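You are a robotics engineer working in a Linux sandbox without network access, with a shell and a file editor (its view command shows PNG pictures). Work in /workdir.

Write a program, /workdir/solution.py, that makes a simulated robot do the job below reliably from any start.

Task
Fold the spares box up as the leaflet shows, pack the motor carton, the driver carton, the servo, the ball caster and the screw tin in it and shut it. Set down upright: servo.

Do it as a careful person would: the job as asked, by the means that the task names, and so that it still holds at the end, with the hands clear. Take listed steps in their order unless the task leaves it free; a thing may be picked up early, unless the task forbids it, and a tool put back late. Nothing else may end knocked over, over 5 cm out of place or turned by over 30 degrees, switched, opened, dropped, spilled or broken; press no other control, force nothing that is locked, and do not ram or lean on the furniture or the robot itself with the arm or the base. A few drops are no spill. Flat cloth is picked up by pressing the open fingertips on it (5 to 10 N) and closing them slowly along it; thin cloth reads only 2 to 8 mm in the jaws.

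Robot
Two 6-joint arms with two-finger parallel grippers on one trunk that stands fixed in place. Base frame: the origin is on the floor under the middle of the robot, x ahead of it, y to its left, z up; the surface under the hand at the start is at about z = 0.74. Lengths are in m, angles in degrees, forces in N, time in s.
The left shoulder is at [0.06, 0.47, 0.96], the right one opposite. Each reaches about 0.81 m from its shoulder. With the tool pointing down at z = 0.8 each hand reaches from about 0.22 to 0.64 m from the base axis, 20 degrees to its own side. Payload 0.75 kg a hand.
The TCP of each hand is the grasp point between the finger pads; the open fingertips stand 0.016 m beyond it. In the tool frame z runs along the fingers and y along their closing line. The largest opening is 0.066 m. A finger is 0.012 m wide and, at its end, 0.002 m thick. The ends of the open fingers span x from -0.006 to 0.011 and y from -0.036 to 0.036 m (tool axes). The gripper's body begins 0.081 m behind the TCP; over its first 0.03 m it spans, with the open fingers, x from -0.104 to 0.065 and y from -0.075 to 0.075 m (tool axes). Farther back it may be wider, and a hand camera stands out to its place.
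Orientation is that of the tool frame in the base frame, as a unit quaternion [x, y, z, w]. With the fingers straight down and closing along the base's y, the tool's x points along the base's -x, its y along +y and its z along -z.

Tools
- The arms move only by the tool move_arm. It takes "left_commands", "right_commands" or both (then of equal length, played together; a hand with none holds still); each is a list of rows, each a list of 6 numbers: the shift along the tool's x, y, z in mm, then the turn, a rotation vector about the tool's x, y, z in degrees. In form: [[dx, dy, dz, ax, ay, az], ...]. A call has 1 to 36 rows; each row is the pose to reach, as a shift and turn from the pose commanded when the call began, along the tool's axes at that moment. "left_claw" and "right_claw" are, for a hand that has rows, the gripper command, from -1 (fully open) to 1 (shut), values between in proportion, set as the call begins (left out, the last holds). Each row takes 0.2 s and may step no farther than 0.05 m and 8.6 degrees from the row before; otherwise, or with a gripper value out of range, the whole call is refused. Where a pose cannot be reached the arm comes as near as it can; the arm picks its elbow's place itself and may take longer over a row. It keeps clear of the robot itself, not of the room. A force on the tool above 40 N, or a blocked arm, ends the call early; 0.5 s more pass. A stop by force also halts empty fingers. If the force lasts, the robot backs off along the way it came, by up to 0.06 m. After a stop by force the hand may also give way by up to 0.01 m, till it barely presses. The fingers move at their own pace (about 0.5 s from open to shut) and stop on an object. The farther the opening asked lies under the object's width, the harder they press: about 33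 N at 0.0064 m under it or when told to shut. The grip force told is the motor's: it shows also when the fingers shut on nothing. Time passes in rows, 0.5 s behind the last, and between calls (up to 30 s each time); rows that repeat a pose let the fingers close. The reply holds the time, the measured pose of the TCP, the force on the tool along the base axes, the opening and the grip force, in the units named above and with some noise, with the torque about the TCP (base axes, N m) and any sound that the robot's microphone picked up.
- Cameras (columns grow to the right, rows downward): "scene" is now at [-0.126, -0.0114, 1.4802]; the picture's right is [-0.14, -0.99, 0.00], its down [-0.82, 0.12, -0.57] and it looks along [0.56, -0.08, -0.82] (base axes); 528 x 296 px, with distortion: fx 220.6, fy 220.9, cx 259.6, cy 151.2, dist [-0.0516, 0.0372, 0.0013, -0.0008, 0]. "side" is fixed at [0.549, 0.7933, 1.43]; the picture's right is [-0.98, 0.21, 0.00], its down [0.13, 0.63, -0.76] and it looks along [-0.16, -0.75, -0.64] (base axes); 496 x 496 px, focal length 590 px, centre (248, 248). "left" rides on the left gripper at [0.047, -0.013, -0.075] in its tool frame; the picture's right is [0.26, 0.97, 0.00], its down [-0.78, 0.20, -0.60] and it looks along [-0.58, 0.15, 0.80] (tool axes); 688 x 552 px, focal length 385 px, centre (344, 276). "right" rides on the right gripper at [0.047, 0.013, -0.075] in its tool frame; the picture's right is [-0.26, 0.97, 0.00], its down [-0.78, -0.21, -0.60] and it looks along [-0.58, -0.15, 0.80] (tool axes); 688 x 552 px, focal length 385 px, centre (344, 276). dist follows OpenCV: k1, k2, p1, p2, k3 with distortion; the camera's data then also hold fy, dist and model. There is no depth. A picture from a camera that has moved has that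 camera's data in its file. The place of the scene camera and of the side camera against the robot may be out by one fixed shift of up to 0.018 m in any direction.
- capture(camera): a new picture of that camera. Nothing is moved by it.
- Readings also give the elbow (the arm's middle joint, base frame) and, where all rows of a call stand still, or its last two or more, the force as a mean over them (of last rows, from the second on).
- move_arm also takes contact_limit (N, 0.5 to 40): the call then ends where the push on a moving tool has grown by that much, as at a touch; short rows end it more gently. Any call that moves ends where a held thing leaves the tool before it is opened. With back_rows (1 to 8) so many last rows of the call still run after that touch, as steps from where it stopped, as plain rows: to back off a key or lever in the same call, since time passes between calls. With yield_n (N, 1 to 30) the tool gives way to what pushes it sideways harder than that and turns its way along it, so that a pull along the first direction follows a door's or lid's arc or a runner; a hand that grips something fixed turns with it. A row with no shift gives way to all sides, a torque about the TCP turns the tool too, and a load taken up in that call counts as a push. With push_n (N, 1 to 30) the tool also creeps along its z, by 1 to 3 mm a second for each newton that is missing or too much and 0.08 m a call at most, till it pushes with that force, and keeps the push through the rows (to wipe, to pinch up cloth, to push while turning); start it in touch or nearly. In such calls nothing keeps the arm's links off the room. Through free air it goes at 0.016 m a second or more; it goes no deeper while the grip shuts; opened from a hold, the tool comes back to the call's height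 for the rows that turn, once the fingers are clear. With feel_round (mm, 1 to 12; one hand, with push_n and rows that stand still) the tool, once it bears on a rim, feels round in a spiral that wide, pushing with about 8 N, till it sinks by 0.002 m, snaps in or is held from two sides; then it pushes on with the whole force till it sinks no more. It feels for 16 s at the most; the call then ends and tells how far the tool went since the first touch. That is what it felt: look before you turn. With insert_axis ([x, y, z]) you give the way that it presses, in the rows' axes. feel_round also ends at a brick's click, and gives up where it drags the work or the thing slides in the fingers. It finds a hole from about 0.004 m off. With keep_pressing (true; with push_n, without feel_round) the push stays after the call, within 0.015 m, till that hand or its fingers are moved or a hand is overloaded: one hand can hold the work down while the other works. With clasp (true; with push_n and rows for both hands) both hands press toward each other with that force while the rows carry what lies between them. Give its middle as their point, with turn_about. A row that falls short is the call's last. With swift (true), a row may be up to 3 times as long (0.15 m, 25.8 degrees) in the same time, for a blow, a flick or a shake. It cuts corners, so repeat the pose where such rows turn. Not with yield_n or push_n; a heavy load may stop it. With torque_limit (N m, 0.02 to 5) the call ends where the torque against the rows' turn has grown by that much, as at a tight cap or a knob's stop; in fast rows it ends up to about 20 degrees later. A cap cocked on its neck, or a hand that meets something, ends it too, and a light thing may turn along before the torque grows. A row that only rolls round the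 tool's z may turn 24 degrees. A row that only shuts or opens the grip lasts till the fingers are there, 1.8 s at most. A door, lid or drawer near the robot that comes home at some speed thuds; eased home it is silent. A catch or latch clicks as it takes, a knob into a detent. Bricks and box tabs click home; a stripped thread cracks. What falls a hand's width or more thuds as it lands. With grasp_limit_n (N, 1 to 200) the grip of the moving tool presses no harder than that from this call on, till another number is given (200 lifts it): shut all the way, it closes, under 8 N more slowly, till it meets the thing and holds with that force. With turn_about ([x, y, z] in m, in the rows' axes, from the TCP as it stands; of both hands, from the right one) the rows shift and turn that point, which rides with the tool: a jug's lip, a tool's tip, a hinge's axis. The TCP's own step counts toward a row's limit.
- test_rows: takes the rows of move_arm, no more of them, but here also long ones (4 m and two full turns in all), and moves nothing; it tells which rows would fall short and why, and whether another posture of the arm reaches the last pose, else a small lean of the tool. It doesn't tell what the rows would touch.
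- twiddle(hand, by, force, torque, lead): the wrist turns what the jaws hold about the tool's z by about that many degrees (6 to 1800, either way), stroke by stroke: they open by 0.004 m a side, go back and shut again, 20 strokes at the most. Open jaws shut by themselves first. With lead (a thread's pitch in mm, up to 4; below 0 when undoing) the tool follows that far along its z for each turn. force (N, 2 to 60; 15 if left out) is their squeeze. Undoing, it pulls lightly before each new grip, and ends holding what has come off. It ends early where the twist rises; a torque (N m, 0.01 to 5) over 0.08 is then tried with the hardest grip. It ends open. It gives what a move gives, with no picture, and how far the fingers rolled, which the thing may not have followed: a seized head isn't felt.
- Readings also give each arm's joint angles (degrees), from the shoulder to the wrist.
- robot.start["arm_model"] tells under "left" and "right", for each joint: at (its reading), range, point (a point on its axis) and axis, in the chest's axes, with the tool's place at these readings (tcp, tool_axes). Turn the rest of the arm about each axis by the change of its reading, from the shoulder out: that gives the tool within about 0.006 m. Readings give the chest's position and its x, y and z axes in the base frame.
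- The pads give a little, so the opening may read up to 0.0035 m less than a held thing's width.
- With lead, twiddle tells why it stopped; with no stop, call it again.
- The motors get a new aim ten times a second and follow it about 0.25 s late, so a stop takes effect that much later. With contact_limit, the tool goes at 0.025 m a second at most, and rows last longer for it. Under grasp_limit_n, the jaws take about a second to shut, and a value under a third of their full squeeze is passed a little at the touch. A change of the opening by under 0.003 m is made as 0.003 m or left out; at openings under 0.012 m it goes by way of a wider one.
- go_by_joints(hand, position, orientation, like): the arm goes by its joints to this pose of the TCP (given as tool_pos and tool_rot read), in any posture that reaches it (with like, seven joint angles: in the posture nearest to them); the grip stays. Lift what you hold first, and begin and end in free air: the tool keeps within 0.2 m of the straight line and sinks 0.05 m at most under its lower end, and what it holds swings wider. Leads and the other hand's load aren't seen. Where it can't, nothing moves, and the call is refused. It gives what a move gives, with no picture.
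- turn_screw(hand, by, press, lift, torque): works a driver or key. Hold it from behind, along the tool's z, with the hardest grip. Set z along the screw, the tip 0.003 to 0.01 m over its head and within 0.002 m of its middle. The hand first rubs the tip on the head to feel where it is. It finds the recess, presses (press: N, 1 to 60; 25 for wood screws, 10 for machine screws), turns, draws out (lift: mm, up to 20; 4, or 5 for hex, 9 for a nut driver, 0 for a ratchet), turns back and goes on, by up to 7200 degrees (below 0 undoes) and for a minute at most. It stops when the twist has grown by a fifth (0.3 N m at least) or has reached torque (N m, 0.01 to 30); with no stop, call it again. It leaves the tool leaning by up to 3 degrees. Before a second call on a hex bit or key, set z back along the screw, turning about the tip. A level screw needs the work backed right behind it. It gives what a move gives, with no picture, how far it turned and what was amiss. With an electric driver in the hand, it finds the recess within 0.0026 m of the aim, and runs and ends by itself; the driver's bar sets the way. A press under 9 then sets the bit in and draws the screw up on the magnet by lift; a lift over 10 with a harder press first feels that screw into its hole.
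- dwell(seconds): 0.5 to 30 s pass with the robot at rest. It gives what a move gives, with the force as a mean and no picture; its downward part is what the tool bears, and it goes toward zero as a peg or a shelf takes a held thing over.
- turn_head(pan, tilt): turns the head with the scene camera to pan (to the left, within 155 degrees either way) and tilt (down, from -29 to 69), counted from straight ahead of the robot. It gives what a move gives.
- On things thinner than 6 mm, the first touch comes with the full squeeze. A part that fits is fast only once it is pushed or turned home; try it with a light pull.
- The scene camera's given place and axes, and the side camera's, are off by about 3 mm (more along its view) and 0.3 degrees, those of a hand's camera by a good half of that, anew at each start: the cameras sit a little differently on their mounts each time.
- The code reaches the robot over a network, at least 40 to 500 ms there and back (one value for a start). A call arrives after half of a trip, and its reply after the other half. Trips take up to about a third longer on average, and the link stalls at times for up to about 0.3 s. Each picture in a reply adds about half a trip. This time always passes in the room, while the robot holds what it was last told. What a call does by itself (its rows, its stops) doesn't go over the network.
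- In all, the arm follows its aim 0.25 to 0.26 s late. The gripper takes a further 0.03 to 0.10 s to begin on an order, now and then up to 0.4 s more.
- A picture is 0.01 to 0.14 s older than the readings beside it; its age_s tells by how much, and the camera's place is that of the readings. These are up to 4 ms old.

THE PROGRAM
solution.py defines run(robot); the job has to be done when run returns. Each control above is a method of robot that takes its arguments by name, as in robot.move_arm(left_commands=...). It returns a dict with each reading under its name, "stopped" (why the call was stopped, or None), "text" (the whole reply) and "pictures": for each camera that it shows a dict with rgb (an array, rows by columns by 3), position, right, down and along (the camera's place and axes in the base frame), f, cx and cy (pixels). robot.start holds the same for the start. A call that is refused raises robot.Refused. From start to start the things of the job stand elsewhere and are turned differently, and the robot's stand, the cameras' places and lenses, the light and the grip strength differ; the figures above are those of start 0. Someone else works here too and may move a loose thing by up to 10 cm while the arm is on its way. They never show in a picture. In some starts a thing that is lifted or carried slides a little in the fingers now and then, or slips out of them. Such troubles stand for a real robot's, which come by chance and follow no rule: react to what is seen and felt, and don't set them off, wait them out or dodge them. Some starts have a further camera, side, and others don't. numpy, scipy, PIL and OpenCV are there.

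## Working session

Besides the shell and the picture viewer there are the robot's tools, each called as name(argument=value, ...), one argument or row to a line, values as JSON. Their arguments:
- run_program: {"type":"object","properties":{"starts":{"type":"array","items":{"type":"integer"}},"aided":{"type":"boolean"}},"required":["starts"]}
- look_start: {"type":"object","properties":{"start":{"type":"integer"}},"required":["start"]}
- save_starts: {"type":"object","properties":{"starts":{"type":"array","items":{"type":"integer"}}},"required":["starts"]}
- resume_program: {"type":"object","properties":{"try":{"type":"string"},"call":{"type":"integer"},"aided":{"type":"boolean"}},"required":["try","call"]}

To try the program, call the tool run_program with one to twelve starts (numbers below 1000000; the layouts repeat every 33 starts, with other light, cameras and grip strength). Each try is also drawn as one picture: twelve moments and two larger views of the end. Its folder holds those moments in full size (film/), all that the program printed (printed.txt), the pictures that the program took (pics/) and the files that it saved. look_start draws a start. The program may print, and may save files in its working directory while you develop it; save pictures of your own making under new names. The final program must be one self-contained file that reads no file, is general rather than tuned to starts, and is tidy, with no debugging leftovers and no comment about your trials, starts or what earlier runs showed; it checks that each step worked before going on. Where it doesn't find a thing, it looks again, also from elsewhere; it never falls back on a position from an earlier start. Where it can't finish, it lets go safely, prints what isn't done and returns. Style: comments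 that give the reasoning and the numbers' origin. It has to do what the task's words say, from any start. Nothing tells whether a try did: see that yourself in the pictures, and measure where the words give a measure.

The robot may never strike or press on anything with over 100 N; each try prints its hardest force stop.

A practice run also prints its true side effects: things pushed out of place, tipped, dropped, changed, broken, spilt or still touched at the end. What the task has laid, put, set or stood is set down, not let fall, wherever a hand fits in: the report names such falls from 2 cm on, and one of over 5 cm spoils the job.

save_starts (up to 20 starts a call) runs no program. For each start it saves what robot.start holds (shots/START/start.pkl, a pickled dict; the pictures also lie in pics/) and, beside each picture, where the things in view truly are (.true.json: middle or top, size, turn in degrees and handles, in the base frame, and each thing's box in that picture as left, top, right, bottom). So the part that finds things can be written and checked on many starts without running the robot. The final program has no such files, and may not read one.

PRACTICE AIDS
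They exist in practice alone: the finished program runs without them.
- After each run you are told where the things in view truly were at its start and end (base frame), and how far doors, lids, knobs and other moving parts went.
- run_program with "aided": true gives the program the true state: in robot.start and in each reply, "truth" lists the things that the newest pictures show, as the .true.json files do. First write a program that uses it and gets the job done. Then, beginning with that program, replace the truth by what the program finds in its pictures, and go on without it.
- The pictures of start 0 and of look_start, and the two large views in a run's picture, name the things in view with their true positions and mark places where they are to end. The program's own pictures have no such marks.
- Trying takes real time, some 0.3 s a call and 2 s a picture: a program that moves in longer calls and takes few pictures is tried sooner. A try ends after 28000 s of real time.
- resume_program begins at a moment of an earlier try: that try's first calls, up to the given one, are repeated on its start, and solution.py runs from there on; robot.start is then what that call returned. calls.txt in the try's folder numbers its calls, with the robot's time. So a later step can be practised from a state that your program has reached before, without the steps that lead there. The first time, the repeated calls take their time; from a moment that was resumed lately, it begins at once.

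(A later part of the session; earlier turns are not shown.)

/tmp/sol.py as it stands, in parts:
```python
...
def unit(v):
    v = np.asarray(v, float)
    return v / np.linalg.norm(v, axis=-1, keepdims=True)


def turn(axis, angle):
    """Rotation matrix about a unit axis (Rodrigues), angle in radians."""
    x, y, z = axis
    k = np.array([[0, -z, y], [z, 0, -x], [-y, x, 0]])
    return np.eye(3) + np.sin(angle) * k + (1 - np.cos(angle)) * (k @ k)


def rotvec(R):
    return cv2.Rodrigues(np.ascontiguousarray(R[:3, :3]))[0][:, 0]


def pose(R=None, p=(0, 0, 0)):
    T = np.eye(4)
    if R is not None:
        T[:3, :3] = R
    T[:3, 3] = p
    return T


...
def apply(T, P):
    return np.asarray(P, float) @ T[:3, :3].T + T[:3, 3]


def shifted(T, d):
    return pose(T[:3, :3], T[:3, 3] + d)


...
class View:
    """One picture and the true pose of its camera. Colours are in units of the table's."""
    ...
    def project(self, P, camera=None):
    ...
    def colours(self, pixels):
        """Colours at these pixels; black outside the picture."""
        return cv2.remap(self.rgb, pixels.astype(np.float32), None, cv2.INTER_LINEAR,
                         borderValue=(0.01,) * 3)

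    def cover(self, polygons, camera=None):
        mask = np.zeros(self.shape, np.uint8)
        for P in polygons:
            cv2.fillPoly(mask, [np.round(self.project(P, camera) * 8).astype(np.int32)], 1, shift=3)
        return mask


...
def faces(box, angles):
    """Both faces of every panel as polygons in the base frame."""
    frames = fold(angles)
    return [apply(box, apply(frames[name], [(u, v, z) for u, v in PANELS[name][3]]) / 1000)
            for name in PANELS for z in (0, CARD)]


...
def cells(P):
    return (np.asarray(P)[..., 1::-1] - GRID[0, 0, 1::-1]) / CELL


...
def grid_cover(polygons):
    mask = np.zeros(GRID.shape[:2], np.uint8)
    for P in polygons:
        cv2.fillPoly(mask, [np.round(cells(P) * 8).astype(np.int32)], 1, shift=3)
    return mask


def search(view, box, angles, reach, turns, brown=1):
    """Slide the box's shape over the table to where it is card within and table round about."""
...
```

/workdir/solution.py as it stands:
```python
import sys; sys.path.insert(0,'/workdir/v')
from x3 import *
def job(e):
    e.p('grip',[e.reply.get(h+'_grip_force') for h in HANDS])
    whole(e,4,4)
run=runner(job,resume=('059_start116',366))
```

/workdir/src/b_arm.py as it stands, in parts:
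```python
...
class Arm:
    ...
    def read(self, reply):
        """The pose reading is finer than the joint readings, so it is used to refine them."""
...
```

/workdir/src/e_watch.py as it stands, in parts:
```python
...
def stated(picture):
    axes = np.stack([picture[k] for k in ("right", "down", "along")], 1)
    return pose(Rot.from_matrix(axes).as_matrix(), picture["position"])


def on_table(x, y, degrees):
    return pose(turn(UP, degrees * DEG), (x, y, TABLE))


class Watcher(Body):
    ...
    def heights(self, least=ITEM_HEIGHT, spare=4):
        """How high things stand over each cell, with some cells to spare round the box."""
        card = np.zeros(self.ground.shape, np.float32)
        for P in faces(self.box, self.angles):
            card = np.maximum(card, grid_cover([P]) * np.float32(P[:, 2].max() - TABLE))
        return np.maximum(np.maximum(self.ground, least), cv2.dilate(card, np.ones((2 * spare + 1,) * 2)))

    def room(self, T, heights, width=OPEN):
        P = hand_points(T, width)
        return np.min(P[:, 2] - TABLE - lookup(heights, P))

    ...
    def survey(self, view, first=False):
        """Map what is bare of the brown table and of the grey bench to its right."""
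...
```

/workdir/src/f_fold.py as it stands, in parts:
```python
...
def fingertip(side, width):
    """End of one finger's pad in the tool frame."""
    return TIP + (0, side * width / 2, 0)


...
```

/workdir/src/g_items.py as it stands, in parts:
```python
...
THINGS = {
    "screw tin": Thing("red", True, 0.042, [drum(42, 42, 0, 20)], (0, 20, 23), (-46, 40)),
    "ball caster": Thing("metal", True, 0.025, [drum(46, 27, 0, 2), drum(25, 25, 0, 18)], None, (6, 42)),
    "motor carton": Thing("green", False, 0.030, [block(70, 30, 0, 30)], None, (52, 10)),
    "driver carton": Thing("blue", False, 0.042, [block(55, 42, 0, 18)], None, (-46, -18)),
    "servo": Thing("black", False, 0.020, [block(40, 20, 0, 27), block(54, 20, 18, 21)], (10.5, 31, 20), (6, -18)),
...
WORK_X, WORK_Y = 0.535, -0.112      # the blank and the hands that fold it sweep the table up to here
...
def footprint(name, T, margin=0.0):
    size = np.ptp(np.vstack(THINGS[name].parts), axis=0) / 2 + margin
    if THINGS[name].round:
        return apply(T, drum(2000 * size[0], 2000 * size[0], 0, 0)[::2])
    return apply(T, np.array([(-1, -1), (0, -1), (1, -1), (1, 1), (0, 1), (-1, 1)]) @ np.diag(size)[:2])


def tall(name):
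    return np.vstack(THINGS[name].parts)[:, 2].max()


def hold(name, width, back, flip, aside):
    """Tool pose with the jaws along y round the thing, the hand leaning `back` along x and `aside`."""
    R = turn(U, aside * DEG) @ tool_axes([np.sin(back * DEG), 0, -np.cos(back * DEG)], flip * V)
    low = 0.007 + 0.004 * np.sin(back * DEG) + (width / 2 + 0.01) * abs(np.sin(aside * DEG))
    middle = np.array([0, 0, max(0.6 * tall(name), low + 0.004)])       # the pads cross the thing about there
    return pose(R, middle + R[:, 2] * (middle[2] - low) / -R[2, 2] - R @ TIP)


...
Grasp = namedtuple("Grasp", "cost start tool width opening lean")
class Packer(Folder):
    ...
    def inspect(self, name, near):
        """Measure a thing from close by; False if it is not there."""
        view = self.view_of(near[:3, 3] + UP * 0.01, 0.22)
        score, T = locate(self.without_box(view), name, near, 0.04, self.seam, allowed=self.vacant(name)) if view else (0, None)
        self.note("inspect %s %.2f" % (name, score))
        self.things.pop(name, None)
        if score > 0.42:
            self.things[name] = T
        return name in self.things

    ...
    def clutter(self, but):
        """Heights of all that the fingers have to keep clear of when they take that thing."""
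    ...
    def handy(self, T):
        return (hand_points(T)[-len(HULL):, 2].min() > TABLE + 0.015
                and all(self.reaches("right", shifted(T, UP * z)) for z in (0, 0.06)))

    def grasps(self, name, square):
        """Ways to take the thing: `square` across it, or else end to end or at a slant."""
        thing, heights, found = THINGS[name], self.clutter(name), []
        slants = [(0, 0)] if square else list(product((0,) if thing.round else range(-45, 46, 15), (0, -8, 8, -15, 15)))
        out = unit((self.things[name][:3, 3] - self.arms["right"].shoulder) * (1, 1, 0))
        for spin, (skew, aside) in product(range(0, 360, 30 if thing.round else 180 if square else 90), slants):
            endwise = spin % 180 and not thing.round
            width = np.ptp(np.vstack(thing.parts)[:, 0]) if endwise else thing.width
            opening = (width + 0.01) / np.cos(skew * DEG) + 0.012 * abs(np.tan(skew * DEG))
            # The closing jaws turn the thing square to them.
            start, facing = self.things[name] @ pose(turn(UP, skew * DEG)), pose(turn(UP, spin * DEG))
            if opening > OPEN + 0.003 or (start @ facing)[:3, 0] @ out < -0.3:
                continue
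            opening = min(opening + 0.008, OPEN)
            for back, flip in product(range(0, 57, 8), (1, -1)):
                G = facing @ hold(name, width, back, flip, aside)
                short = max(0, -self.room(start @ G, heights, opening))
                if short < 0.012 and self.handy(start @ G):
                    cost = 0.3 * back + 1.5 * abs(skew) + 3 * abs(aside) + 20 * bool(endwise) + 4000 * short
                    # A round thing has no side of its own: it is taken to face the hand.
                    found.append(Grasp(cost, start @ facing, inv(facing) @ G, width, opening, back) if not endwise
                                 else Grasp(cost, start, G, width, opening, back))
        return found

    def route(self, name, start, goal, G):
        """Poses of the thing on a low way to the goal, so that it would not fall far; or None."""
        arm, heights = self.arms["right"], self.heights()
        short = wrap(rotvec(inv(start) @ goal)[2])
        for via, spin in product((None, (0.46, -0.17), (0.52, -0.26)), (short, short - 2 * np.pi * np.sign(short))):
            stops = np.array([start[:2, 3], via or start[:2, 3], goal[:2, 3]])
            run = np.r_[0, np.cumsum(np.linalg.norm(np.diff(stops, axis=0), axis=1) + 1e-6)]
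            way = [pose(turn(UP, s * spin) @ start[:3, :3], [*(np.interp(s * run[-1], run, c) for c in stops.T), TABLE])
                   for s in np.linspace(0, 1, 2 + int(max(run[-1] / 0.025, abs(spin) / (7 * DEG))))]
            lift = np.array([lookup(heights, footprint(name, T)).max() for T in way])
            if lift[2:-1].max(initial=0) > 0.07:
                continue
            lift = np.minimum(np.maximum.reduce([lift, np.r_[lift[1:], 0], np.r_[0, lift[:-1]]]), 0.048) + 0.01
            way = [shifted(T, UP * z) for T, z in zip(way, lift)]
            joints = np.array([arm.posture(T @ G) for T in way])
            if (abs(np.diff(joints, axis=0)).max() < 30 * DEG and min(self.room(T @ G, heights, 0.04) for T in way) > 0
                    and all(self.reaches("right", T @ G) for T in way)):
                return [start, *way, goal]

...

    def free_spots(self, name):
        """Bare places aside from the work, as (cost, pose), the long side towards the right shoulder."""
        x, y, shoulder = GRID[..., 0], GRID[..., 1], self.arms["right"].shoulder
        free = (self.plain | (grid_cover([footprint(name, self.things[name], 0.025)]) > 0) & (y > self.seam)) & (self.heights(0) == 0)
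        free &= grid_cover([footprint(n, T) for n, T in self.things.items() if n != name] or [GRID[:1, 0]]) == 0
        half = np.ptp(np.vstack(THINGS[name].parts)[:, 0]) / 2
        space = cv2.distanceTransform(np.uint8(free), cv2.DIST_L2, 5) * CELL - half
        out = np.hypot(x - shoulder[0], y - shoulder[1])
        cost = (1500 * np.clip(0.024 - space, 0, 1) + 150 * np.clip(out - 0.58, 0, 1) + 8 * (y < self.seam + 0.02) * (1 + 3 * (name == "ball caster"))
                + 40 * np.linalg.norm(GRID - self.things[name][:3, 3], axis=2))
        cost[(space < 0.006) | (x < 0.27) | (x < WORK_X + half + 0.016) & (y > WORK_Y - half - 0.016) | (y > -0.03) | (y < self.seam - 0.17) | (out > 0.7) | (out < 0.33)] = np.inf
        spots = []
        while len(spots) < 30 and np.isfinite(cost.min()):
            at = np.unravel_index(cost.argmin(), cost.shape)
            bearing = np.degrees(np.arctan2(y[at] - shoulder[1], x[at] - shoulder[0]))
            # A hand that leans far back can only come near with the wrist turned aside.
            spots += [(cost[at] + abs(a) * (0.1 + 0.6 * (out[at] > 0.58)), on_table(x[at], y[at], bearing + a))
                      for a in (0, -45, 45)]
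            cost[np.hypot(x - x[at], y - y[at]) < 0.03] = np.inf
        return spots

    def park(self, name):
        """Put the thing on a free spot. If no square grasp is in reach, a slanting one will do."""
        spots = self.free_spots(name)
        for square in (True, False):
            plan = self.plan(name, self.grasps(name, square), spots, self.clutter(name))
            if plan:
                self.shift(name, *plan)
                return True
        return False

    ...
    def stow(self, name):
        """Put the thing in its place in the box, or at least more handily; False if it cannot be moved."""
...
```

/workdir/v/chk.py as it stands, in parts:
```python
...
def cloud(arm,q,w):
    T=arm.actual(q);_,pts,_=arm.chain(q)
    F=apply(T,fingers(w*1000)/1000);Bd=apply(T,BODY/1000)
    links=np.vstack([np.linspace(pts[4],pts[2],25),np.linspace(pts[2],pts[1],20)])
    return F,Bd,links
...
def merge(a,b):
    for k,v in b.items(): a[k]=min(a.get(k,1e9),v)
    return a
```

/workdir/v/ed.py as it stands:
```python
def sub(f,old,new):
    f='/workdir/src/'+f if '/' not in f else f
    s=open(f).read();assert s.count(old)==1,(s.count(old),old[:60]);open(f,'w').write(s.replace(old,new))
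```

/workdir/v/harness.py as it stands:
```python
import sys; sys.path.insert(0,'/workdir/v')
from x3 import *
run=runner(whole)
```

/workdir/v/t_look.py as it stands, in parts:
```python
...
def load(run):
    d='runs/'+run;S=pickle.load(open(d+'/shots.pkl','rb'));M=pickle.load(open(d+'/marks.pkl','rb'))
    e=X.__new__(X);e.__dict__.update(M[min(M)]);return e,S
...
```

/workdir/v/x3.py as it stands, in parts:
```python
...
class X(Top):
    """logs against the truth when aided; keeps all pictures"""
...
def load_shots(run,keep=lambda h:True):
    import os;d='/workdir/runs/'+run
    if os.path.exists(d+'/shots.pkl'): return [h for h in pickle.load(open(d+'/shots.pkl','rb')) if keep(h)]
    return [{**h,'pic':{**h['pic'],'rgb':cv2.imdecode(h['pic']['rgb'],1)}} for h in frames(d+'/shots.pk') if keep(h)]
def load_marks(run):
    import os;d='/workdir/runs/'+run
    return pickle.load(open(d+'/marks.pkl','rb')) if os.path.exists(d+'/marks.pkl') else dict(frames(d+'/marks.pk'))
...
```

```bash
cd /workdir/v; cat > e.py <<'EOF'
from ed import sub
sub('g_items.py','''        if score > 0.42:
''','''        # Where the thing is not, the score stays under 0.33, or 0.45 for the caster among the leads.
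        if score > (0.52 if name == "ball caster" else 0.4):
''')
EOF
python e.py
cat > t_plan.py <<'EOF'
"""planning of the things from the state after calibration of aided runs, or saved starts; no robot"""
from x3 import *
import json,time
def truth(n):
    T={}
    for f in glob.glob('/workdir/shots/%d/pics/*true.json'%n):
        for t in json.load(open(f))['things']: T[t['name']]=t
    return T
TRAY2={**FLAT,'front':90,'rim':90,'inner':90,'back':35,'flap':62,**{(k,s):88 for s in (-1,1) for k in ('side','wing')},**{('ear',s,k):88 for s in (-1,1) for k in (-1,1)}}
def from_start(n):
    st=pickle.load(open('/workdir/shots/%d/start.pkl'%n,'rb'));tr=truth(n)
    class R: start=st
    e=Job(R);pic=st['pictures']['scene'];v=View(pic,stated(pic));b=tr['spares box']
    B=on_table(*b['centre'][:2],b['yaw']);e.box=B
    F=fit([v],search(v,B,FLAT,0.03,range(-3,4,1))[1],FLAT,(0.006,2*DEG),{})[0];v.camera=B@inv(F)@v.camera
    m=np.zeros(v.shape,np.uint8)
    for h in HANDS:
        F_,Bd,L=cloud(e.arms[h],e.arms[h].q,0.066)
        for p_,r in [(p_,4) for p_ in v.project(np.vstack([F_,Bd]))]+[(p_,22) for p_ in v.project(L)]: cv2.circle(m,tuple(int(x) for x in p_),r,1,-1)
    m[v.cover(faces(B,FLAT))>0]=0
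    rgb0=v.rgb.copy();v.rgb=cv2.merge([cv2.inpaint(np.uint8(np.clip(v.rgb[...,i]*80,0,255)),m,3,cv2.INPAINT_TELEA) for i in range(3)]).astype(np.float32)/80+0.01
    e.survey(v,True);v.rgb=rgb0
    hid=cv2.remap(m,v.project(GRID).astype(np.float32),None,cv2.INTER_NEAREST)>0
    e.plain|=hid&(GRID[...,0]>0.25)&(GRID[...,1]>e.seam)&(e.ground==0)
    e.ground[(GRID[...,1]<-0.02)&(GRID[...,1]>e.seam-0.18)&(GRID[...,0]>0.2)&(e.ground[:,[int(cells(np.array([0,.05,0]))[0])]]+0.03<e.ground)]=0
    e.ground[(GRID[...,1]<e.seam+.03)&(GRID[...,1]>e.seam-0.18)&(GRID[...,0]>0.2)]=0
    e.plain|=(GRID[...,0]>0.62)&(GRID[...,0]<0.78)&(GRID[...,1]<e.seam+.03)&(GRID[...,1]>e.seam-0.18)
    e.things={k:on_table(*tr[k]['centre'][:2],tr[k]['yaw']) for k in THINGS}
    return e,v
def from_run(run):
    M=load_marks(run);e=X.__new__(X);e.__dict__.update(M[min(M)]);e.f=open('/dev/null','w');n=min(M)
    s=load_shots(run,lambda h:h['cam']=='scene' and n-3<h['n']<=n)[-1];v=View(s['pic'],s['camera'])
    e.ground=np.maximum(np.clip(2*(GRID[...,0]-0.53),0,0.3),PLATFORM);e.survey(v,True)
    e.things={k:e.gauge@on_table(*s['things'][k]['centre'][:2],s['things'][k]['yaw']) for k in THINGS}
    return e,v
def one(n):
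    t0=time.time();e,v=from_start(int(n)) if n.isdigit() else from_run(n)
    im=np.uint8(np.clip(v.colours(v.project(GRID))[...,::-1]*(70,95,125),0,255));im[~e.plain]//=2;im[e.ground>0,2]=200
    for k,T in e.things.items(): cv2.polylines(im,[np.int32(cells(footprint(k,T)))],True,(0,255,255))
    o='%s seam%.2f'%(n[-3:],e.seam)
    def shift(name,g,way):
        nonlocal o
        how=np.degrees(np.arccos(-g.tool[2,2]));sk=0 if THINGS[name].round else (rotvec(inv(e.things[name])@g.start)[2]/DEG+90)%180-90;e.things[name]=way[-1]
        e.plain[grid_cover([footprint(name,way[0],0.02)])>0]=True;asd=np.degrees(np.arcsin(g.tool[2,1]))
        box=way[-1][2,3]>TABLE+.001
        if not box: cv2.polylines(im,[np.int32(cells(footprint(name,way[-1])))],True,(255,255,0))
        o+=' %s%s%.0f'%(name[:3],'>' if box else '(%.0f,%.0f)'%tuple(way[-1][:2,3]*100),how)+('s%.0f'%sk if abs(sk)>1 else '')+('a%.0f'%asd if abs(asd)>1 else '')+('E' if g.width>THINGS[name].width else '')+('!' if g.cost-0.3*g.lean-1.5*abs(sk)-3*abs(asd)-20*(g.width>THINGS[name].width)>8 else '')
    e.shift=shift
    try:
        for _ in range(14):
            todo=sorted(filter(e.in_the_way,e.things),key=lambda n:n!='ball caster')
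            if not todo or not any(e.park(k) for k in todo): break
        if todo: o+=' STUCK '+str(todo)
        e.box=on_table(*PACK_PLACE);e.angles=dict(TRAY2);o+=' |'
        for _ in range(14):
            todo=[k for k in THINGS if k not in e.packed]
            if not todo or not any(e.stow(k) for k in todo): break
        if todo: o+=' STUCK '+str(todo)
    except Upset as u: o+=' !!'+str(u)
    cv2.imwrite('/workdir/pics/plan%s.png'%n[-3:],im[30:,:190][::-1,::-1])
    return o+' t%.0f'%(time.time()-t0)
if __name__=='__main__':
    from multiprocessing import Pool
    for r in Pool(2).imap(one,sys.argv[1:] or map(str,range(33))): print(r,flush=True)
EOF
time python t_plan.py $(cd ../runs; ls -d 058* 059*) 24 25 26 27 28 29 30 31 32
```

```text
100 seam-0.33 | scr>0 bal>0 mot(46,-17)48s-30 mot>0 dri>0 ser>0 t9
101 seam-0.23 scr(30,-15)0 | scr>0 bal>0 mot>0 dri(43,-17)40 dri>0 ser>0 t4
102 seam-0.23 ser(40,-23)0 | scr>0 bal>0 mot>32 dri>0 ser>0 t2
103 seam-0.23 bal(37,-15)0 dri(45,-16)0 | scr>0 bal>0 mot(38,-20)48 mot>0 dri>0 ser>0 t3
104 seam-0.17 bal(40,-15)0 scr(47,-15)0 mot(65,-15)32 dri(55,-16)8 ser(30,-16)0 | scr>0 bal>0 mot>32 dri>0 ser>0 t5
105 seam-0.23 mot(44,-17)0 ser(36,-16)0 | scr>0 bal>40 mot>8 dri>16 ser>0 t3
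106 seam-0.18 bal(29,-16)0 scr(37,-15)0 ser(43,-16)0 | scr>0 bal>0 mot>16 dri>0 ser>0 t4
107 seam-0.18 scr(36,-15)0 dri(58,-15)8 ser(29,-16)0 | scr>0 bal>0 mot(59,-6)32s-45 mot>24 dri>8 ser>0 t10
108 seam-0.13 bal(29,-15)0 scr(29,-21)0 dri(68,-18)32s15 STUCK ['servo'] | scr>0 bal>0 mot>8 dri(58,-11)32 dri>16 ser>0 t19
109 seam-0.22 bal(30,-15)0 | scr>0 bal>0 mot(64,-20)40s30 mot>16 dri>0 ser>0 t13
110 seam-0.13 bal(29,-15)0 scr(28,-21)0 mot(67,-17)32 ser(69,-24)40 | scr>0 bal>0 mot>32 dri>16 ser(58,-8)40 ser>24 t5
t99 seam-0.22 bal(39,-20)0 ser(45,-16)0 | scr>0 bal>0 mot(53,-17)32! mot>0 dri>24 ser>0 t4
111 seam-0.23 scr(45,-18)0 dri(52,-18)0 | scr>0 bal>0 mot>0 dri>0 ser>8 t3
112 seam-0.22 scr(29,-15)0 ser(46,-20)0 | scr>0 bal>0 mot>24 dri>0 ser>0 t3
113 seam-0.23 | scr>0 bal>0 mot(37,-17)40 mot>0 dri>0 ser>0 t3
114 seam-0.27 | scr>0 bal>0 mot>0 dri>0! ser>0 t2
115 seam-0.27 | scr>0 bal>0 mot>0 dri>0 ser>8 t2
116 seam-0.27 | scr>0 bal>0 mot>8 dri>0 ser>0 t2
117 seam-0.17 bal(57,-11)16 scr(29,-15)0 ser(41,-16)0 | scr>0 bal>16 mot(59,-11)35s45a15 mot>16 dri>0 ser>0 t10
118 seam-0.17 bal(34,-15)0 scr(28,-15)0 ser(57,-18)0 | scr>0 bal>0 mot(37,-17)15a-15 mot>8 dri>0 ser>0 t13
119 seam-0.23 | scr>0 bal>0 mot>0 dri(55,-19)28a-15E dri>0 ser>0 t3
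120 seam-0.17 bal(59,-15)16 scr(29,-15)0 dri(40,-16)40 ser(60,-25)0 | scr>0 bal>8 mot>0 dri>0 ser>0 t4
121 seam-0.23 | scr>0 bal>0 mot>0 dri(57,-21)24E dri>0 ser>8 t10
122 seam-0.17 scr(35,-15)0 mot(61,-26)16 dri(45,-16)0 | scr>0 bal>0 mot>8 dri>0 ser>16 t3
24 seam-0.23 | scr>0 bal>0 mot>0 dri>0 ser>8 t2
25 seam-0.27 | scr>0 bal>0 mot>0 dri>0 ser>0 t2
26 seam-0.28 scr(55,-19)0 dri(48,-16)0 | scr>0 bal>0 mot(57,-19)33s15a8 mot>8 dri>0 ser>0 t11
27 seam-0.23 dri(55,-16)0 | scr>0 bal>0 mot(62,-21)32s45 mot>16 dri>0 ser>0 t8
28 seam-0.27 | scr>0 bal>0 mot>0 dri(55,-21)24E dri>0 ser>0 t8
29 seam-0.13 bal(57,-11)16 scr(56,-17)0 mot(65,-15)24 dri(28,-16)8 ser(63,-6)42s30a15 | scr>0 bal>16 mot>24 dri>0 ser(58,-8)40 ser>24 t13
30 seam-0.33 | scr>0 bal>16 mot>0 dri>0 ser(57,-19)24E ser>0 t8
31 seam-0.13 bal(61,-11)24 scr(60,-18)8 mot(59,-3)32 dri(67,-17)32 | scr>8 bal>24 mot>32 dri(58,-11)32 dri>16 ser>8 t6
32 seam-0.23 ser(54,-16)0 | scr>0 bal>0 mot>16 dri>24 ser>0 t2
real	1m41.330s
user	3m17.357s
sys	0m0.713s
```

```bash
cd /workdir/v; cat > tile.py <<'EOF'
import sys,cv2,numpy as np
ims=[cv2.resize(cv2.imread('/workdir/pics/plan%s.png'%n)[10:150,40:],None,fx=2.5,fy=2.5,interpolation=0) for n in sys.argv[1:]]
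ims+=[ims[0]*0]*(-len(ims)%4)
cv2.imwrite('/workdir/pics/t.png',np.vstack([np.hstack(ims[i:i+4]) for i in range(0,len(ims),4)]))
EOF
python tile.py 108 110 29 31 119 118 120 122
```

```text
(no output)
```

View /workdir/pics/t.png

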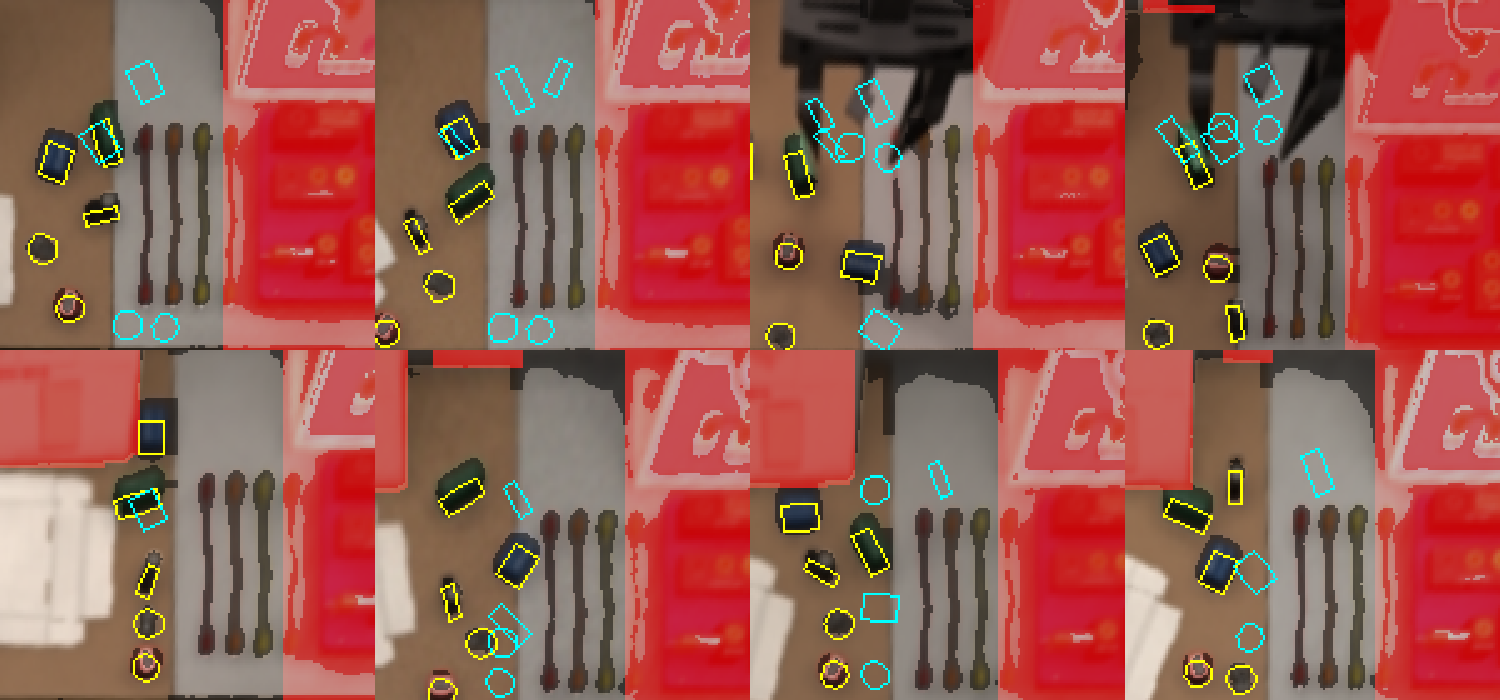

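```bash
cd /workdir/v; cat > e.py <<'EOF'
from ed import sub
s=open('/workdir/src/g_items.py').read()
a=s.index('    def free_spots(');b=s.index('    def park(')
s=s[:a]+'''    def free_spots(self, name):
        """Bare places aside from the work, as (cost, pose)."""
        x, y, _ = np.moveaxis(GRID, 2, 0)
        own = (grid_cover([footprint(name, self.things[name], 0.025)]) > 0) & (y > self.seam)
        others = grid_cover([footprint(n, T) for n, T in self.things.items() if n != name])
        free = (self.plain | own) & (self.heights(0) == 0) & (others == 0)
        clear = cv2.distanceTransform(np.uint8(free), cv2.DIST_L2, 5) * CELL
        clear[(x < WORK_X + 0.016) & (y > WORK_Y - 0.016)] = 0
        dx, dy, _ = np.moveaxis(GRID - self.arms["right"].shoulder, 2, 0)
        out, bearing = np.hypot(dx, dy), np.arctan2(dy, dx) / DEG
        # Best is a short way, to where the arm is not stretched, on the brown table.
        base = (40 * np.linalg.norm(GRID - self.things[name][:3, 3], axis=2) + 150 * np.clip(out - 0.58, 0, 1)
                + (y < self.seam + 0.02) * (32 if name == "ball caster" else 8))
        base[(x < 0.27) | (y > -0.03) | (out > 0.7) | (out < 0.33)] = np.inf
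        spots = []
        for yaw in range(-22, 90, 22):
            space = cv2.erode(clear, grid_cover([footprint(name, on_table(*GRID[12, 12, :2], yaw))])[:25, :25])
            # A hand that leans far back can hardly turn the thing from facing the shoulder.
            cost = base + 1500 * np.clip(0.024 - space, 0, 1) + abs(yaw - bearing) * (0.1 + 0.6 * (out > 0.58))
            cost[space < 0.006] = np.inf
            for _ in range(15):
                at = np.unravel_index(cost.argmin(), cost.shape)
                if np.isfinite(cost[at]):
                    spots.append((cost[at], on_table(x[at], y[at], yaw)))
                cost[np.hypot(x - x[at], y - y[at]) < 0.03] = np.inf
        return spots

'''+s[b:]
open('/workdir/src/g_items.py','w').write(s)
EOF
python e.py
cat > t_gr.py <<'EOF'
from t_plan import *
e,v=from_run(sys.argv[1]) if '_' in sys.argv[1] else from_start(int(sys.argv[1]));name=[k for k in THINGS if sys.argv[2] in k][0]
e.box=on_table(*PACK_PLACE);e.angles=dict(TRAY2)
for k in sys.argv[3:]: e.things={n:T for n,T in e.things.items() if k not in n}
thing=THINGS[name];H=e.clutter(name);T0=e.things[name];print(T0[:2,3],rotvec(T0)[2]/DEG,e.arms['right'].shoulder)
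i,j=np.nonzero(e.ground[:,100:140]>0);print('stand x',GRID[i.min(),0,0],'y',GRID[0,100+j[i<i.min()+20].min(),1])
rows=[]
for spin,skew,aside,off in product(range(0,360,90),range(-45,46,15),(0,-8,8),(0,-.008,-.016,.008,.016)):
    width=np.ptp(np.vstack(thing.parts)[:,0]) if spin%180 else thing.width
    opening=(width+.01)/np.cos(skew*DEG)+.012*abs(np.tan(skew*DEG))
    if opening>OPEN+.003: continue
    start=T0@pose(turn(UP,skew*DEG));facing=pose(turn(UP,spin*DEG))@pose(p=(off,0,0))
    for back,flip in product(range(0,65,8),(1,-1)):
        G=facing@hold(name,width,back,flip,aside)
        if e.handy(start@G): rows.append((round(1000*e.room(start@G,H,min(opening+.008,OPEN))),spin,skew,aside,off,back,flip))
for r in sorted(rows,key=lambda r:-r[0]+abs(r[3])+200*abs(r[4]))[:25]: print(r)
EOF
python t_gr.py 059_start119 driver motor screw ball; python t_gr.py 20 driver motor screw ball | head -12
```

```text
[ 0.67  -0.192] 0.17234206218847495 [ 0.06 -0.47  0.96]
stand x 0.05 y -0.1499999999999997
(-2, 0, 30, 0, -0.016, 40, 1)
(6, 0, 30, 8, -0.016, 40, 1)
(-3, 0, 30, 0, -0.016, 32, 1)
(-3, 0, 30, 0, -0.016, 32, -1)
(5, 0, 30, 8, -0.016, 32, 1)
(5, 0, 30, 8, -0.016, 32, -1)
(4, 0, 30, 8, -0.016, 24, 1)
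(4, 0, 30, 8, -0.016, 24, -1)
(-5, 0, 30, 0, -0.016, 24, 1)
(3, 0, 30, 8, -0.016, 16, -1)
(-1, 0, 30, 8, -0.016, 40, -1)
(-3, 0, 30, -8, -0.016, 40, 1)
(-4, 0, 30, -8, -0.016, 32, 1)
(-5, 0, 30, -8, -0.016, 24, 1)
(-10, 0, 30, 8, -0.008, 32, 1)
(-10, 0, 30, 8, -0.008, 32, -1)
(-11, 0, 30, 8, -0.008, 24, 1)
(-11, 0, 30, 8, -0.008, 24, -1)
(-20, 0, 30, 0, -0.008, 24, 1)
(-11, 0, 15, 8, -0.016, 24, 1)
(-20, 0, 15, 0, -0.016, 24, 1)
(-20, 0, 15, 0, -0.016, 24, -1)
(-21, 0, 15, 0, -0.016, 16, -1)
(-16, 0, 30, 8, -0.008, 40, 1)
(-16, 0, 30, 8, -0.008, 40, -1)
[ 0.668 -0.192] 0.0 [ 0.06 -0.47  0.96]
stand x 0.05 y -0.1499999999999997
(6, 0, 30, 0, -0.016, 32, 1)
(6, 0, 30, 0, -0.016, 32, -1)
(6, 0, 30, 0, -0.016, 40, 1)
(1, 0, 30, 0, -0.016, 24, 1)
(6, 0, 30, -8, -0.016, 32, 1)
(6, 0, 30, -8, -0.016, 40, 1)
(6, 0, 30, 8, -0.016, 16, -1)
(6, 0, 30, 8, -0.016, 24, 1)
(6, 0, 30, 8, -0.016, 24, -1)
(6, 0, 30, 8, -0.016, 32, 1)
```

```bash
cd /workdir/v; cat > e.py <<'EOF'
from ed import sub
s=open('/workdir/src/g_items.py').read()
a=s.index('    def grasps(');b=s.index('    def route(')
s=s[:a]+'''    def grasps(self, name, square):
        """Ways to take the thing: `square` across its middle, or else end to end or at a slant."""
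        thing, heights, found = THINGS[name], self.clutter(name), []
        length = thing.width if thing.round else np.ptp(np.vstack(thing.parts)[:, 0])
        area = np.array(list(product(np.linspace(-length, length, 36) / 2, np.linspace(-1, 1, 20) * thing.width / 2, [0])))
        askew = [(0, 0)] if square or thing.round else list(product(range(-45, 46, 15), (0, -0.014)))
        out = unit((self.things[name][:3, 3] - self.arms["right"].shoulder) * (1, 1, 0))
        for spin, (skew, off) in product(range(0, 360, 30 if thing.round else 180 if square else 90), askew):
            endwise = bool(spin % 180) and not thing.round
            width, R = length if endwise else thing.width, turn(UP, (spin + skew) * DEG)
            # What lies between the pads, which are 0.012 m wide, with 0.002 m to spare.
            x, y, _ = (area if thing.round else area @ R).T
            cut = y[abs(x - off) < 0.008]
            jaws = self.things[name] @ pose(R, R[:, 1] * (cut.max() + cut.min()) / 2)
            if np.ptp(cut) > OPEN - 0.007 or jaws[:3, 0] @ out < -0.3 or endwise and off:
                continue
            opening = min(np.ptp(cut) + 0.018, OPEN)
            # The closing jaws turn the thing square to them; a round one is taken to face the hand.
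            start = jaws @ pose(turn(UP, -90 * DEG * endwise))
            for back, flip, aside in product(range(0, 57, 8), (1, -1), (0,) if square else (0, -8, 8, -15, 15)):
                G = shifted(hold(name, width, back, flip, aside), U * off)
                upper = max(apply(G, fingertip(side, width))[2] for side in (-1, 1))
                short = max(0, -self.room(jaws @ G, heights, opening))
                if upper < tall(name) - 0.005 and short < 0.012 and self.handy(jaws @ G):
                    cost = 0.3 * back + 1.5 * abs(skew) + 3 * abs(aside) + 20 * endwise - 1000 * off + 4000 * short
                    found.append(Grasp(cost, start, inv(start) @ jaws @ G, width, opening, back))
        return found

'''+s[b:]
open('/workdir/src/g_items.py','w').write(s)
EOF
python e.py;  time python t_plan.py $(cd ../runs; ls -d 058* 059*) $(seq 0 32) | awk '{print}' | sed -e 's/ [a-z]*>0\b//g'
```

```text
100 seam-0.33 | mot(47,-19)48s-30 t17
101 seam-0.23 scr(29,-15)0 | dri(43,-21)40 t5
102 seam-0.23 ser(41,-21)0 | mot>32 t3
103 seam-0.23 bal(37,-15)0 dri(45,-17)0 | mot(35,-18)48 t4
104 seam-0.17 bal(39,-15)0 scr(46,-15)0 mot(31,-18)24 dri(55,-15)8 ser(45,-20)0 | t5
105 seam-0.23 mot(43,-17)0 ser(37,-16)0 | bal>40 mot>8 dri>16 t3
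106 seam-0.18 bal(29,-16)0 scr(36,-15)0 ser(42,-16)0 | mot>16 t5
107 seam-0.18 scr(35,-15)0 dri(29,-17)0 ser(51,-15)0 | mot(41,-16)35s-15a-15 t29
108 seam-0.13 bal(29,-15)0 scr(29,-21)0 dri(67,-19)32s15 ser(40,-14)0 | mot>8 dri>24 t9
109 seam-0.22 bal(31,-15)0 | mot(44,-17)40s30 t26
110 seam-0.13 bal(29,-15)0 scr(28,-21)0 mot(43,-15)0 ser(35,-14)0 | dri>16 t4
t99 seam-0.22 bal(39,-20)0 ser(45,-16)0 | mot(53,-18)32! dri>24 t5
111 seam-0.23 scr(45,-19)0 dri(53,-19)0 | ser>8 t3
112 seam-0.22 scr(31,-15)0 ser(46,-16)0 | mot>24 t3
113 seam-0.23 | mot(62,-21)32 mot>8 t3
114 seam-0.27 |! t2
115 seam-0.27 | ser>8 t2
116 seam-0.27 | mot>8 t2
117 seam-0.17 bal(58,-11)8 scr(29,-15)0 ser(41,-15)0 | bal>8 mot(32,-15)49s45a8 t18
118 seam-0.17 bal(35,-15)0 scr(28,-15)0 ser(60,-25)0 | mot(37,-15)15a15 t26
119 seam-0.23 | dri(54,-16)32s30! t3
120 seam-0.17 bal(39,-15)0 scr(28,-15)0 dri(58,-18)40 ser(60,-25)0 | t5
121 seam-0.23 | dri(57,-21)24E ser>8 t6
122 seam-0.17 scr(35,-15)0 mot(51,-17)16 dri(42,-15)0 | ser>16 t3
0 seam-0.23 bal(48,-15)0 ser(40,-17)0 | mot>32 dri>24 t3
1 seam-0.33 | mot(55,-17)28s-15a-15 t12
2 seam-0.23 scr(29,-15)0 | dri(43,-21)40 t6
3 seam-0.23 ser(41,-21)0 | mot>24 t2
4 seam-0.23 bal(37,-15)0 dri(46,-17)0 | mot(36,-18)48 t3
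5 seam-0.18 bal(39,-15)0 scr(46,-15)0 mot(31,-18)24 dri(55,-15)0 ser(45,-20)0 | t4
6 seam-0.23 mot(44,-17)0 ser(37,-16)0 | bal>40 mot>8 dri>16 t2
7 seam-0.18 bal(29,-16)0 scr(36,-15)0 ser(42,-16)0 | mot>16 t3
8 seam-0.17 scr(35,-15)0 dri(60,-19)8 ser(29,-16)0 | mot(44,-15)33s-30a-8 dri>8 t20
9 seam-0.23 bal(67,-21)24 scr(65,-31)8 dri(59,-4)32s15 ser(66,-14)32 | scr>8 bal>24 mot>8 dri(59,-8)32 dri>24 ser(67,-21)32 ser>24 t11
10 seam-0.23 bal(29,-15)0 | mot(45,-20)32s30 t26
11 seam-0.12 bal(29,-15)0 scr(29,-21)0 mot(40,-15)0 ser(48,-15)0 | dri>24 t4
12 seam-0.23 scr(45,-18)0 dri(53,-19)0 | ser>16 t3
13 seam-0.23 scr(31,-15)0 ser(46,-16)0 | mot>32 t3
14 seam-0.23 | mot(43,-15)40 mot>16 t2
15 seam-0.28 | t2
16 seam-0.27 | ser>8 t2
17 seam-0.28 | mot>8 t2
18 seam-0.17 bal(35,-15)0 scr(29,-15)0 ser(60,-27)0 | mot(38,-15)49s45a8 t14
19 seam-0.17 bal(36,-15)0 scr(29,-15)0 ser(61,-26)0 | mot(37,-15)15a15 t22
20 seam-0.23 | dri(55,-17)32s30! t3
21 seam-0.18 bal(39,-15)0 scr(28,-15)0 dri(67,-22)40 ser(60,-26)0 | dri>24 t5
22 seam-0.23 mot(47,-17)0 | mot>8 dri(57,-21)24E ser>8 t5
23 seam-0.18 scr(35,-15)0 mot(51,-17)24 dri(42,-15)0 | ser>16 t3
24 seam-0.23 | ser>8 t2
25 seam-0.27 | t2
26 seam-0.28 scr(33,-15)0 dri(48,-17)0 | mot(58,-21)33s15a8 mot>8 t22
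27 seam-0.23 dri(55,-17)0 | mot(61,-21)32s45 mot>8 t18
28 seam-0.27 | dri(55,-24)24E t6
29 seam-0.13 bal(58,-11)16 scr(46,-15)0 mot(64,-15)24 dri(56,-18)8 ser(62,-5)48s30! | bal>16 mot>24 ser(54,-14)40 t32
30 seam-0.33 | bal>16 ser(57,-20)24E t17
31 seam-0.13 bal(61,-11)24 scr(60,-19)8 mot(59,-3)32 dri(68,-17)32 | scr>8 bal>24 mot>32 dri(61,-19)32 dri>16 ser>8 t7
32 seam-0.23 ser(53,-15)0 | mot>16 dri>24 t2
real	3m51.757s
user	7m34.032s
sys	0m1.531s
```

```bash
cd /workdir; cp v/harness.py solution.py
```

```text
(no output)
```

run_program(
  starts=[123,124,125,126,127,128,129,130,131,151,152,153],
  aided=true,
)

```text
start 123: the program ran to its end; ended at 1431 s after 796 calls; force stops 0; side effects: none; picture: runs/062_start123/film.png
truly, at the start (base frame, m): spares box middle [0.39, 0.084, 0.741], turned 20.0 degrees; motor carton middle [0.489, -0.168, 0.755], turned 49.0 degrees; spares box inside top [0.39, 0.086, 0.743], turned 20.0 degrees; driver carton middle [0.38, -0.152, 0.749], turned 112.0 degrees; servo middle [0.608, -0.182, 0.755], turned -175.0 degrees; ball caster middle [0.369, -0.225, 0.751], turned -96.0 degrees; screw tin middle [0.275, -0.178, 0.75], turned -166.0 degrees; red lead middle [0.405, -0.282, 0.743]; spares box left side middle [0.283, 0.046, 0.741], turned to 0.0 degrees (shut 90.0, open 0.0); orange lead middle [0.405, -0.327, 0.743]; spares box front wall middle [0.424, -0.009, 0.741], turned to -0.0 degrees (shut 90.0, open 0.0); yellow lead middle [0.405, -0.372, 0.743]; spares box left front ear middle [0.317, -0.05, 0.741], turned to -0.0 degrees (shut 90.0, open 0.0); red plug middle [0.281, -0.28, 0.746], turned -90.0 degrees; orange plug middle [0.281, -0.325, 0.746], turned -90.0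 degrees; spares box back wall middle [0.357, 0.178, 0.741], turned to -0.0 degrees (shut 90.0, open 0.0)
truly, at the end (base frame, m): green plug middle [0.281, -0.415, 0.746], turned -90.0 degrees; green lead middle [0.405, -0.417, 0.743]; yellow plug middle [0.281, -0.37, 0.746], turned -90.0 degrees; yellow lead middle [0.405, -0.372, 0.743]; orange plug middle [0.281, -0.325, 0.746], turned -90.0 degrees; orange lead middle [0.405, -0.327, 0.743]; green plug middle [0.529, -0.415, 0.746], turned -90.0 degrees; red plug middle [0.281, -0.28, 0.746], turned -90.0 degrees; yellow plug middle [0.529, -0.37, 0.746], turned -90.0 degrees; red lead middle [0.405, -0.282, 0.743]; orange plug middle [0.529, -0.325, 0.746], turned -90.0 degrees; orange t-shirt middle [0.483, 0.74, 0.77], its own corners (two of the hem, then the upper outer ends) [[0.406, 0.76, 0.742], [0.472, 0.711, 0.745], [0.471, 0.654, 0.741], [0.428, 0.829, 0.741]], the middle of its top edge [0.582, 0.715, 0.749], 18% lying open; red plug middle [0.529, -0.28, 0.746], turned -90.0 degrees; wiring chart middle [0.689, -0.625, 0.873], turned -90.0 degrees
truly, parts that move: spares box left side turns from 90 (shut) to 0 (open) degrees: 0 at the start, -0.1 to 130.6 on the way, 89.3 at the end; spares box front wall turns from 90 (shut) to 0 (open) degrees: -0 at the start, -0.7 to 91.1 on the way, 89.5 at the end; spares box left front ear turns from 90 (shut) to 0 (open) degrees: -0 at the start, -0.7 to 141.2 on the way, 89.6 at the end; spares box back wall turns from 90 (shut) to 0 (open) degrees: -0 at the start, -1.9 to 90.6 on the way, 87.3 at the end; spares box lid flap turns from 90 (shut) to 0 (open) degrees: 0 at the start, -14.4 to 109.8 on the way, 85.8 at the end; spares box lid turns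 from 90 (shut) to 0 (open) degrees: 0 at the start, -0.7 to 93.8 on the way, 93.8 at the end; spares box right back ear turns from 90 (shut) to 0 (open) degrees: 0 at the start, -12.1 to 141.7 on the way, 89.6 at the end; spares box right lid wing turns from 90 (shut) to 0 (open) degrees: 0 at the start, 0 to 145.4 on the way, 87.5 at the end
beginning the step anew: a pose is out of reach

start 124: the program ran to its end; ended at 1558 s after 834 calls; force stops 0; side effects: none; picture: runs/062_start124/film.png
truly, at the start (base frame, m): spares box middle [0.391, 0.063, 0.741], turned -27.0 degrees; motor carton middle [0.595, -0.227, 0.755], turned 42.0 degrees; spares box inside top [0.391, 0.064, 0.743], turned -27.0 degrees; driver carton middle [0.313, -0.236, 0.749], turned -15.0 degrees; servo middle [0.553, -0.144, 0.755], turned -54.0 degrees; ball caster middle [0.507, -0.235, 0.751], turned 51.0 degrees; screw tin middle [0.353, -0.162, 0.75], turned 46.0 degrees; spares box left side middle [0.288, 0.114, 0.741], turned to 0.0 degrees (shut 90.0, open 0.0); spares box front wall middle [0.346, -0.026, 0.741], turned to -0.0 degrees (shut 90.0, open 0.0); spares box back wall middle [0.435, 0.151, 0.741], turned to -0.0 degrees (shut 90.0, open 0.0); spares box left back ear middle [0.333, 0.202, 0.741], turned to 0.0 degrees (shut 90.0, open 0.0); spares box left front ear middle [0.243, 0.023, 0.741], turned to -0.0 degrees (shut 90.0, open 0.0); spares box wall top middle [0.334, -0.049, 0.741], turned to -0.0 degrees (shut 90.0, open 0.0); orange lead middle [0.455, -0.377, 0.743]; red lead middle [0.455, -0.332, 0.743]; yellow lead middle [0.455, -0.422, 0.743]
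truly, at the end (base frame, m): green plug middle [0.331, -0.465, 0.746], turned -90.0 degrees; yellow plug middle [0.331, -0.42, 0.746], turned -90.0 degrees; orange plug middle [0.331, -0.375, 0.746], turned -90.0 degrees; green lead middle [0.455, -0.467, 0.743]; yellow lead middle [0.455, -0.422, 0.743]; red plug middle [0.331, -0.33, 0.746], turned -90.0 degrees; orange lead middle [0.455, -0.377, 0.743]; red lead middle [0.455, -0.332, 0.743]; green plug middle [0.579, -0.465, 0.746], turned -90.0 degrees; orange t-shirt middle [0.533, 0.69, 0.77], its own corners (two of the hem, then the upper outer ends) [[0.456, 0.71, 0.742], [0.522, 0.661, 0.745], [0.521, 0.604, 0.741], [0.478, 0.779, 0.741]], the middle of its top edge [0.632, 0.665, 0.749], 18% lying open; yellow plug middle [0.579, -0.42, 0.746], turned -90.0 degrees; orange plug middle [0.579, -0.375, 0.746], turned -90.0 degrees; red plug middle [0.579, -0.33, 0.746], turned -90.0 degrees
truly, parts that move: spares box left side turns from 90 (shut) to 0 (open) degrees: 0 at the start, -0.2 to 132.2 on the way, 89.3 at the end; spares box front wall turns from 90 (shut) to 0 (open) degrees: -0 at the start, -1.4 to 90.9 on the way, 89.5 at the end; spares box back wall turns from 90 (shut) to 0 (open) degrees: -0 at the start, -1.5 to 90.6 on the way, 88 at the end; spares box left back ear turns from 90 (shut) to 0 (open) degrees: 0 at the start, 0 to 142.2 on the way, 90.5 at the end; spares box left front ear turns from 90 (shut) to 0 (open) degrees: -0 at the start, -1.2 to 140.5 on the way, 89.6 at the end; spares box wall top turns from 90 (shut) to 0 (open) degrees: -0 at the start, -0.1 to 97.5 on the way, 79.7 at the end; spares box left lid wing turns from 90 (shut) to 0 (open) degrees: 0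 at the start, -0.3 to 142.2 on the way, 87.6 at the end; spares box lid turns from 90 (shut) to 0 (open) degrees: 0 at the start, -5.3 to 93.6 on the way, 93.6 at the end
beginning the step anew: the motor carton has been moved

start 125: the program ran to its end; ended at 1586 s after 789 calls; force stops 0; side effects: none; picture: runs/062_start125/film.png
truly, at the start (base frame, m): spares box middle [0.435, 0.098, 0.741], turned 0.0 degrees; motor carton middle [0.628, -0.105, 0.755], turned -30.0 degrees; spares box inside top [0.434, 0.1, 0.743], turned 0.0 degrees; driver carton middle [0.487, -0.131, 0.749], turned -140.0 degrees; servo middle [0.382, -0.158, 0.755], turned -71.0 degrees; ball caster middle [0.292, -0.205, 0.751], turned -53.0 degrees; screw tin middle [0.321, -0.109, 0.75], turned -80.0 degrees; spares box left side middle [0.32, 0.097, 0.741], turned to 0.0 degrees (shut 90.0, open 0.0); spares box left back ear middle [0.32, 0.196, 0.741], turned to 0.0 degrees (shut 90.0, open 0.0); spares box left front ear middle [0.321, -0.004, 0.741], turned to -0.0 degrees (shut 90.0, open 0.0); spares box back wall middle [0.434, 0.197, 0.741], turned to -0.0 degrees (shut 90.0, open 0.0); spares box front wall middle [0.435, -0.001, 0.741], turned to -0.0 degrees (shut 90.0, open 0.0); spares box wall top middle [0.435, -0.027, 0.741], turned to -0.0 degrees (shut 90.0, open 0.0); red plug middle [0.331, -0.28, 0.746], turned -90.0 degrees; spares box inner wall middle [0.435, -0.053, 0.741], turned to 0.0 degrees (shut 90.0, open 0.0); spares box left lid wing middle [0.329, 0.293, 0.741], turned to 0.0 degrees (shut 90.0, open 0.0)
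truly, at the end (base frame, m): green plug middle [0.331, -0.415, 0.746], turned -90.0 degrees; yellow plug middle [0.331, -0.37, 0.746], turned -90.0 degrees; green lead middle [0.455, -0.417, 0.743]; orange plug middle [0.331, -0.325, 0.746], turned -90.0 degrees; yellow lead middle [0.455, -0.372, 0.743]; orange lead middle [0.455, -0.327, 0.743]; red plug middle [0.331, -0.28, 0.746], turned -90.0 degrees; red lead middle [0.455, -0.282, 0.743]; green plug middle [0.579, -0.415, 0.746], turned -90.0 degrees; yellow plug middle [0.579, -0.37, 0.746], turned -90.0 degrees; orange t-shirt middle [0.533, 0.74, 0.77], its own corners (two of the hem, then the upper outer ends) [[0.456, 0.76, 0.742], [0.522, 0.711, 0.745], [0.521, 0.654, 0.741], [0.478, 0.829, 0.741]], the middle of its top edge [0.632, 0.715, 0.749], 18% lying open; orange plug middle [0.579, -0.325, 0.746], turned -90.0 degrees; red plug middle [0.579, -0.28, 0.746], turned -90.0 degrees
truly, parts that move: spares box left side turns from 90 (shut) to 0 (open) degrees: 0 at the start, -0.1 to 130.4 on the way, 89.1 at the end; spares box left back ear turns from 90 (shut) to 0 (open) degrees: 0 at the start, 0 to 142 on the way, 89.5 at the end; spares box left front ear turns from 90 (shut) to 0 (open) degrees: -0 at the start, -1.2 to 141 on the way, 89.6 at the end; spares box back wall turns from 90 (shut) to 0 (open) degrees: -0 at the start, -3.1 to 90.6 on the way, 87.2 at the end; spares box front wall turns from 90 (shut) to 0 (open) degrees: -0 at the start, -0.7 to 91.2 on the way, 89.4 at the end; spares box wall top turns from 90 (shut) to 0 (open) degrees: -0 at the start, -0.2 to 97.1 on the way, 80.1 at the end; spares box inner wall turns from 90 (shut) to 0 (open) degrees: 0 at the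 start, 0 to 110.6 on the way, 98.9 at the end; spares box left lid wing turns from 90 (shut) to 0 (open) degrees: 0 at the start, -0.2 to 145.2 on the way, 87.5 at the end

start 126: the program ran to its end; ended at 1597 s after 826 calls; force stops 0; side effects: none; picture: runs/062_start126/film.png
truly, at the start (base frame, m): spares box middle [0.473, 0.14, 0.741], turned -6.0 degrees; motor carton middle [0.63, -0.121, 0.755], turned 129.0 degrees; spares box inside top [0.473, 0.142, 0.743], turned -6.0 degrees; driver carton middle [0.486, -0.082, 0.749], turned 173.0 degrees; servo middle [0.456, -0.159, 0.755], turned 44.0 degrees; ball caster middle [0.281, -0.181, 0.751], turned 149.0 degrees; screw tin middle [0.361, -0.147, 0.75], turned 31.0 degrees; spares box left side middle [0.359, 0.153, 0.741], turned to 0.0 degrees (shut 90.0, open 0.0); spares box left front ear middle [0.348, 0.052, 0.741], turned to -0.0 degrees (shut 90.0, open 0.0); spares box left back ear middle [0.37, 0.251, 0.741], turned to 0.0 degrees (shut 90.0, open 0.0); spares box front wall middle [0.462, 0.041, 0.741], turned to -0.0 degrees (shut 90.0, open 0.0); spares box wall top middle [0.459, 0.016, 0.741], turned to -0.0 degrees (shut 90.0, open 0.0); spares box back wall middle [0.484, 0.239, 0.741], turned to -0.0 degrees (shut 90.0, open 0.0); spares box inner wall middle [0.456, -0.009, 0.741], turned to 0.0 degrees (shut 90.0, open 0.0); red plug middle [0.331, -0.28, 0.746], turned -90.0 degrees; spares box left lid wing middle [0.391, 0.347, 0.741], turned to 0.0 degrees (shut 90.0, open 0.0)
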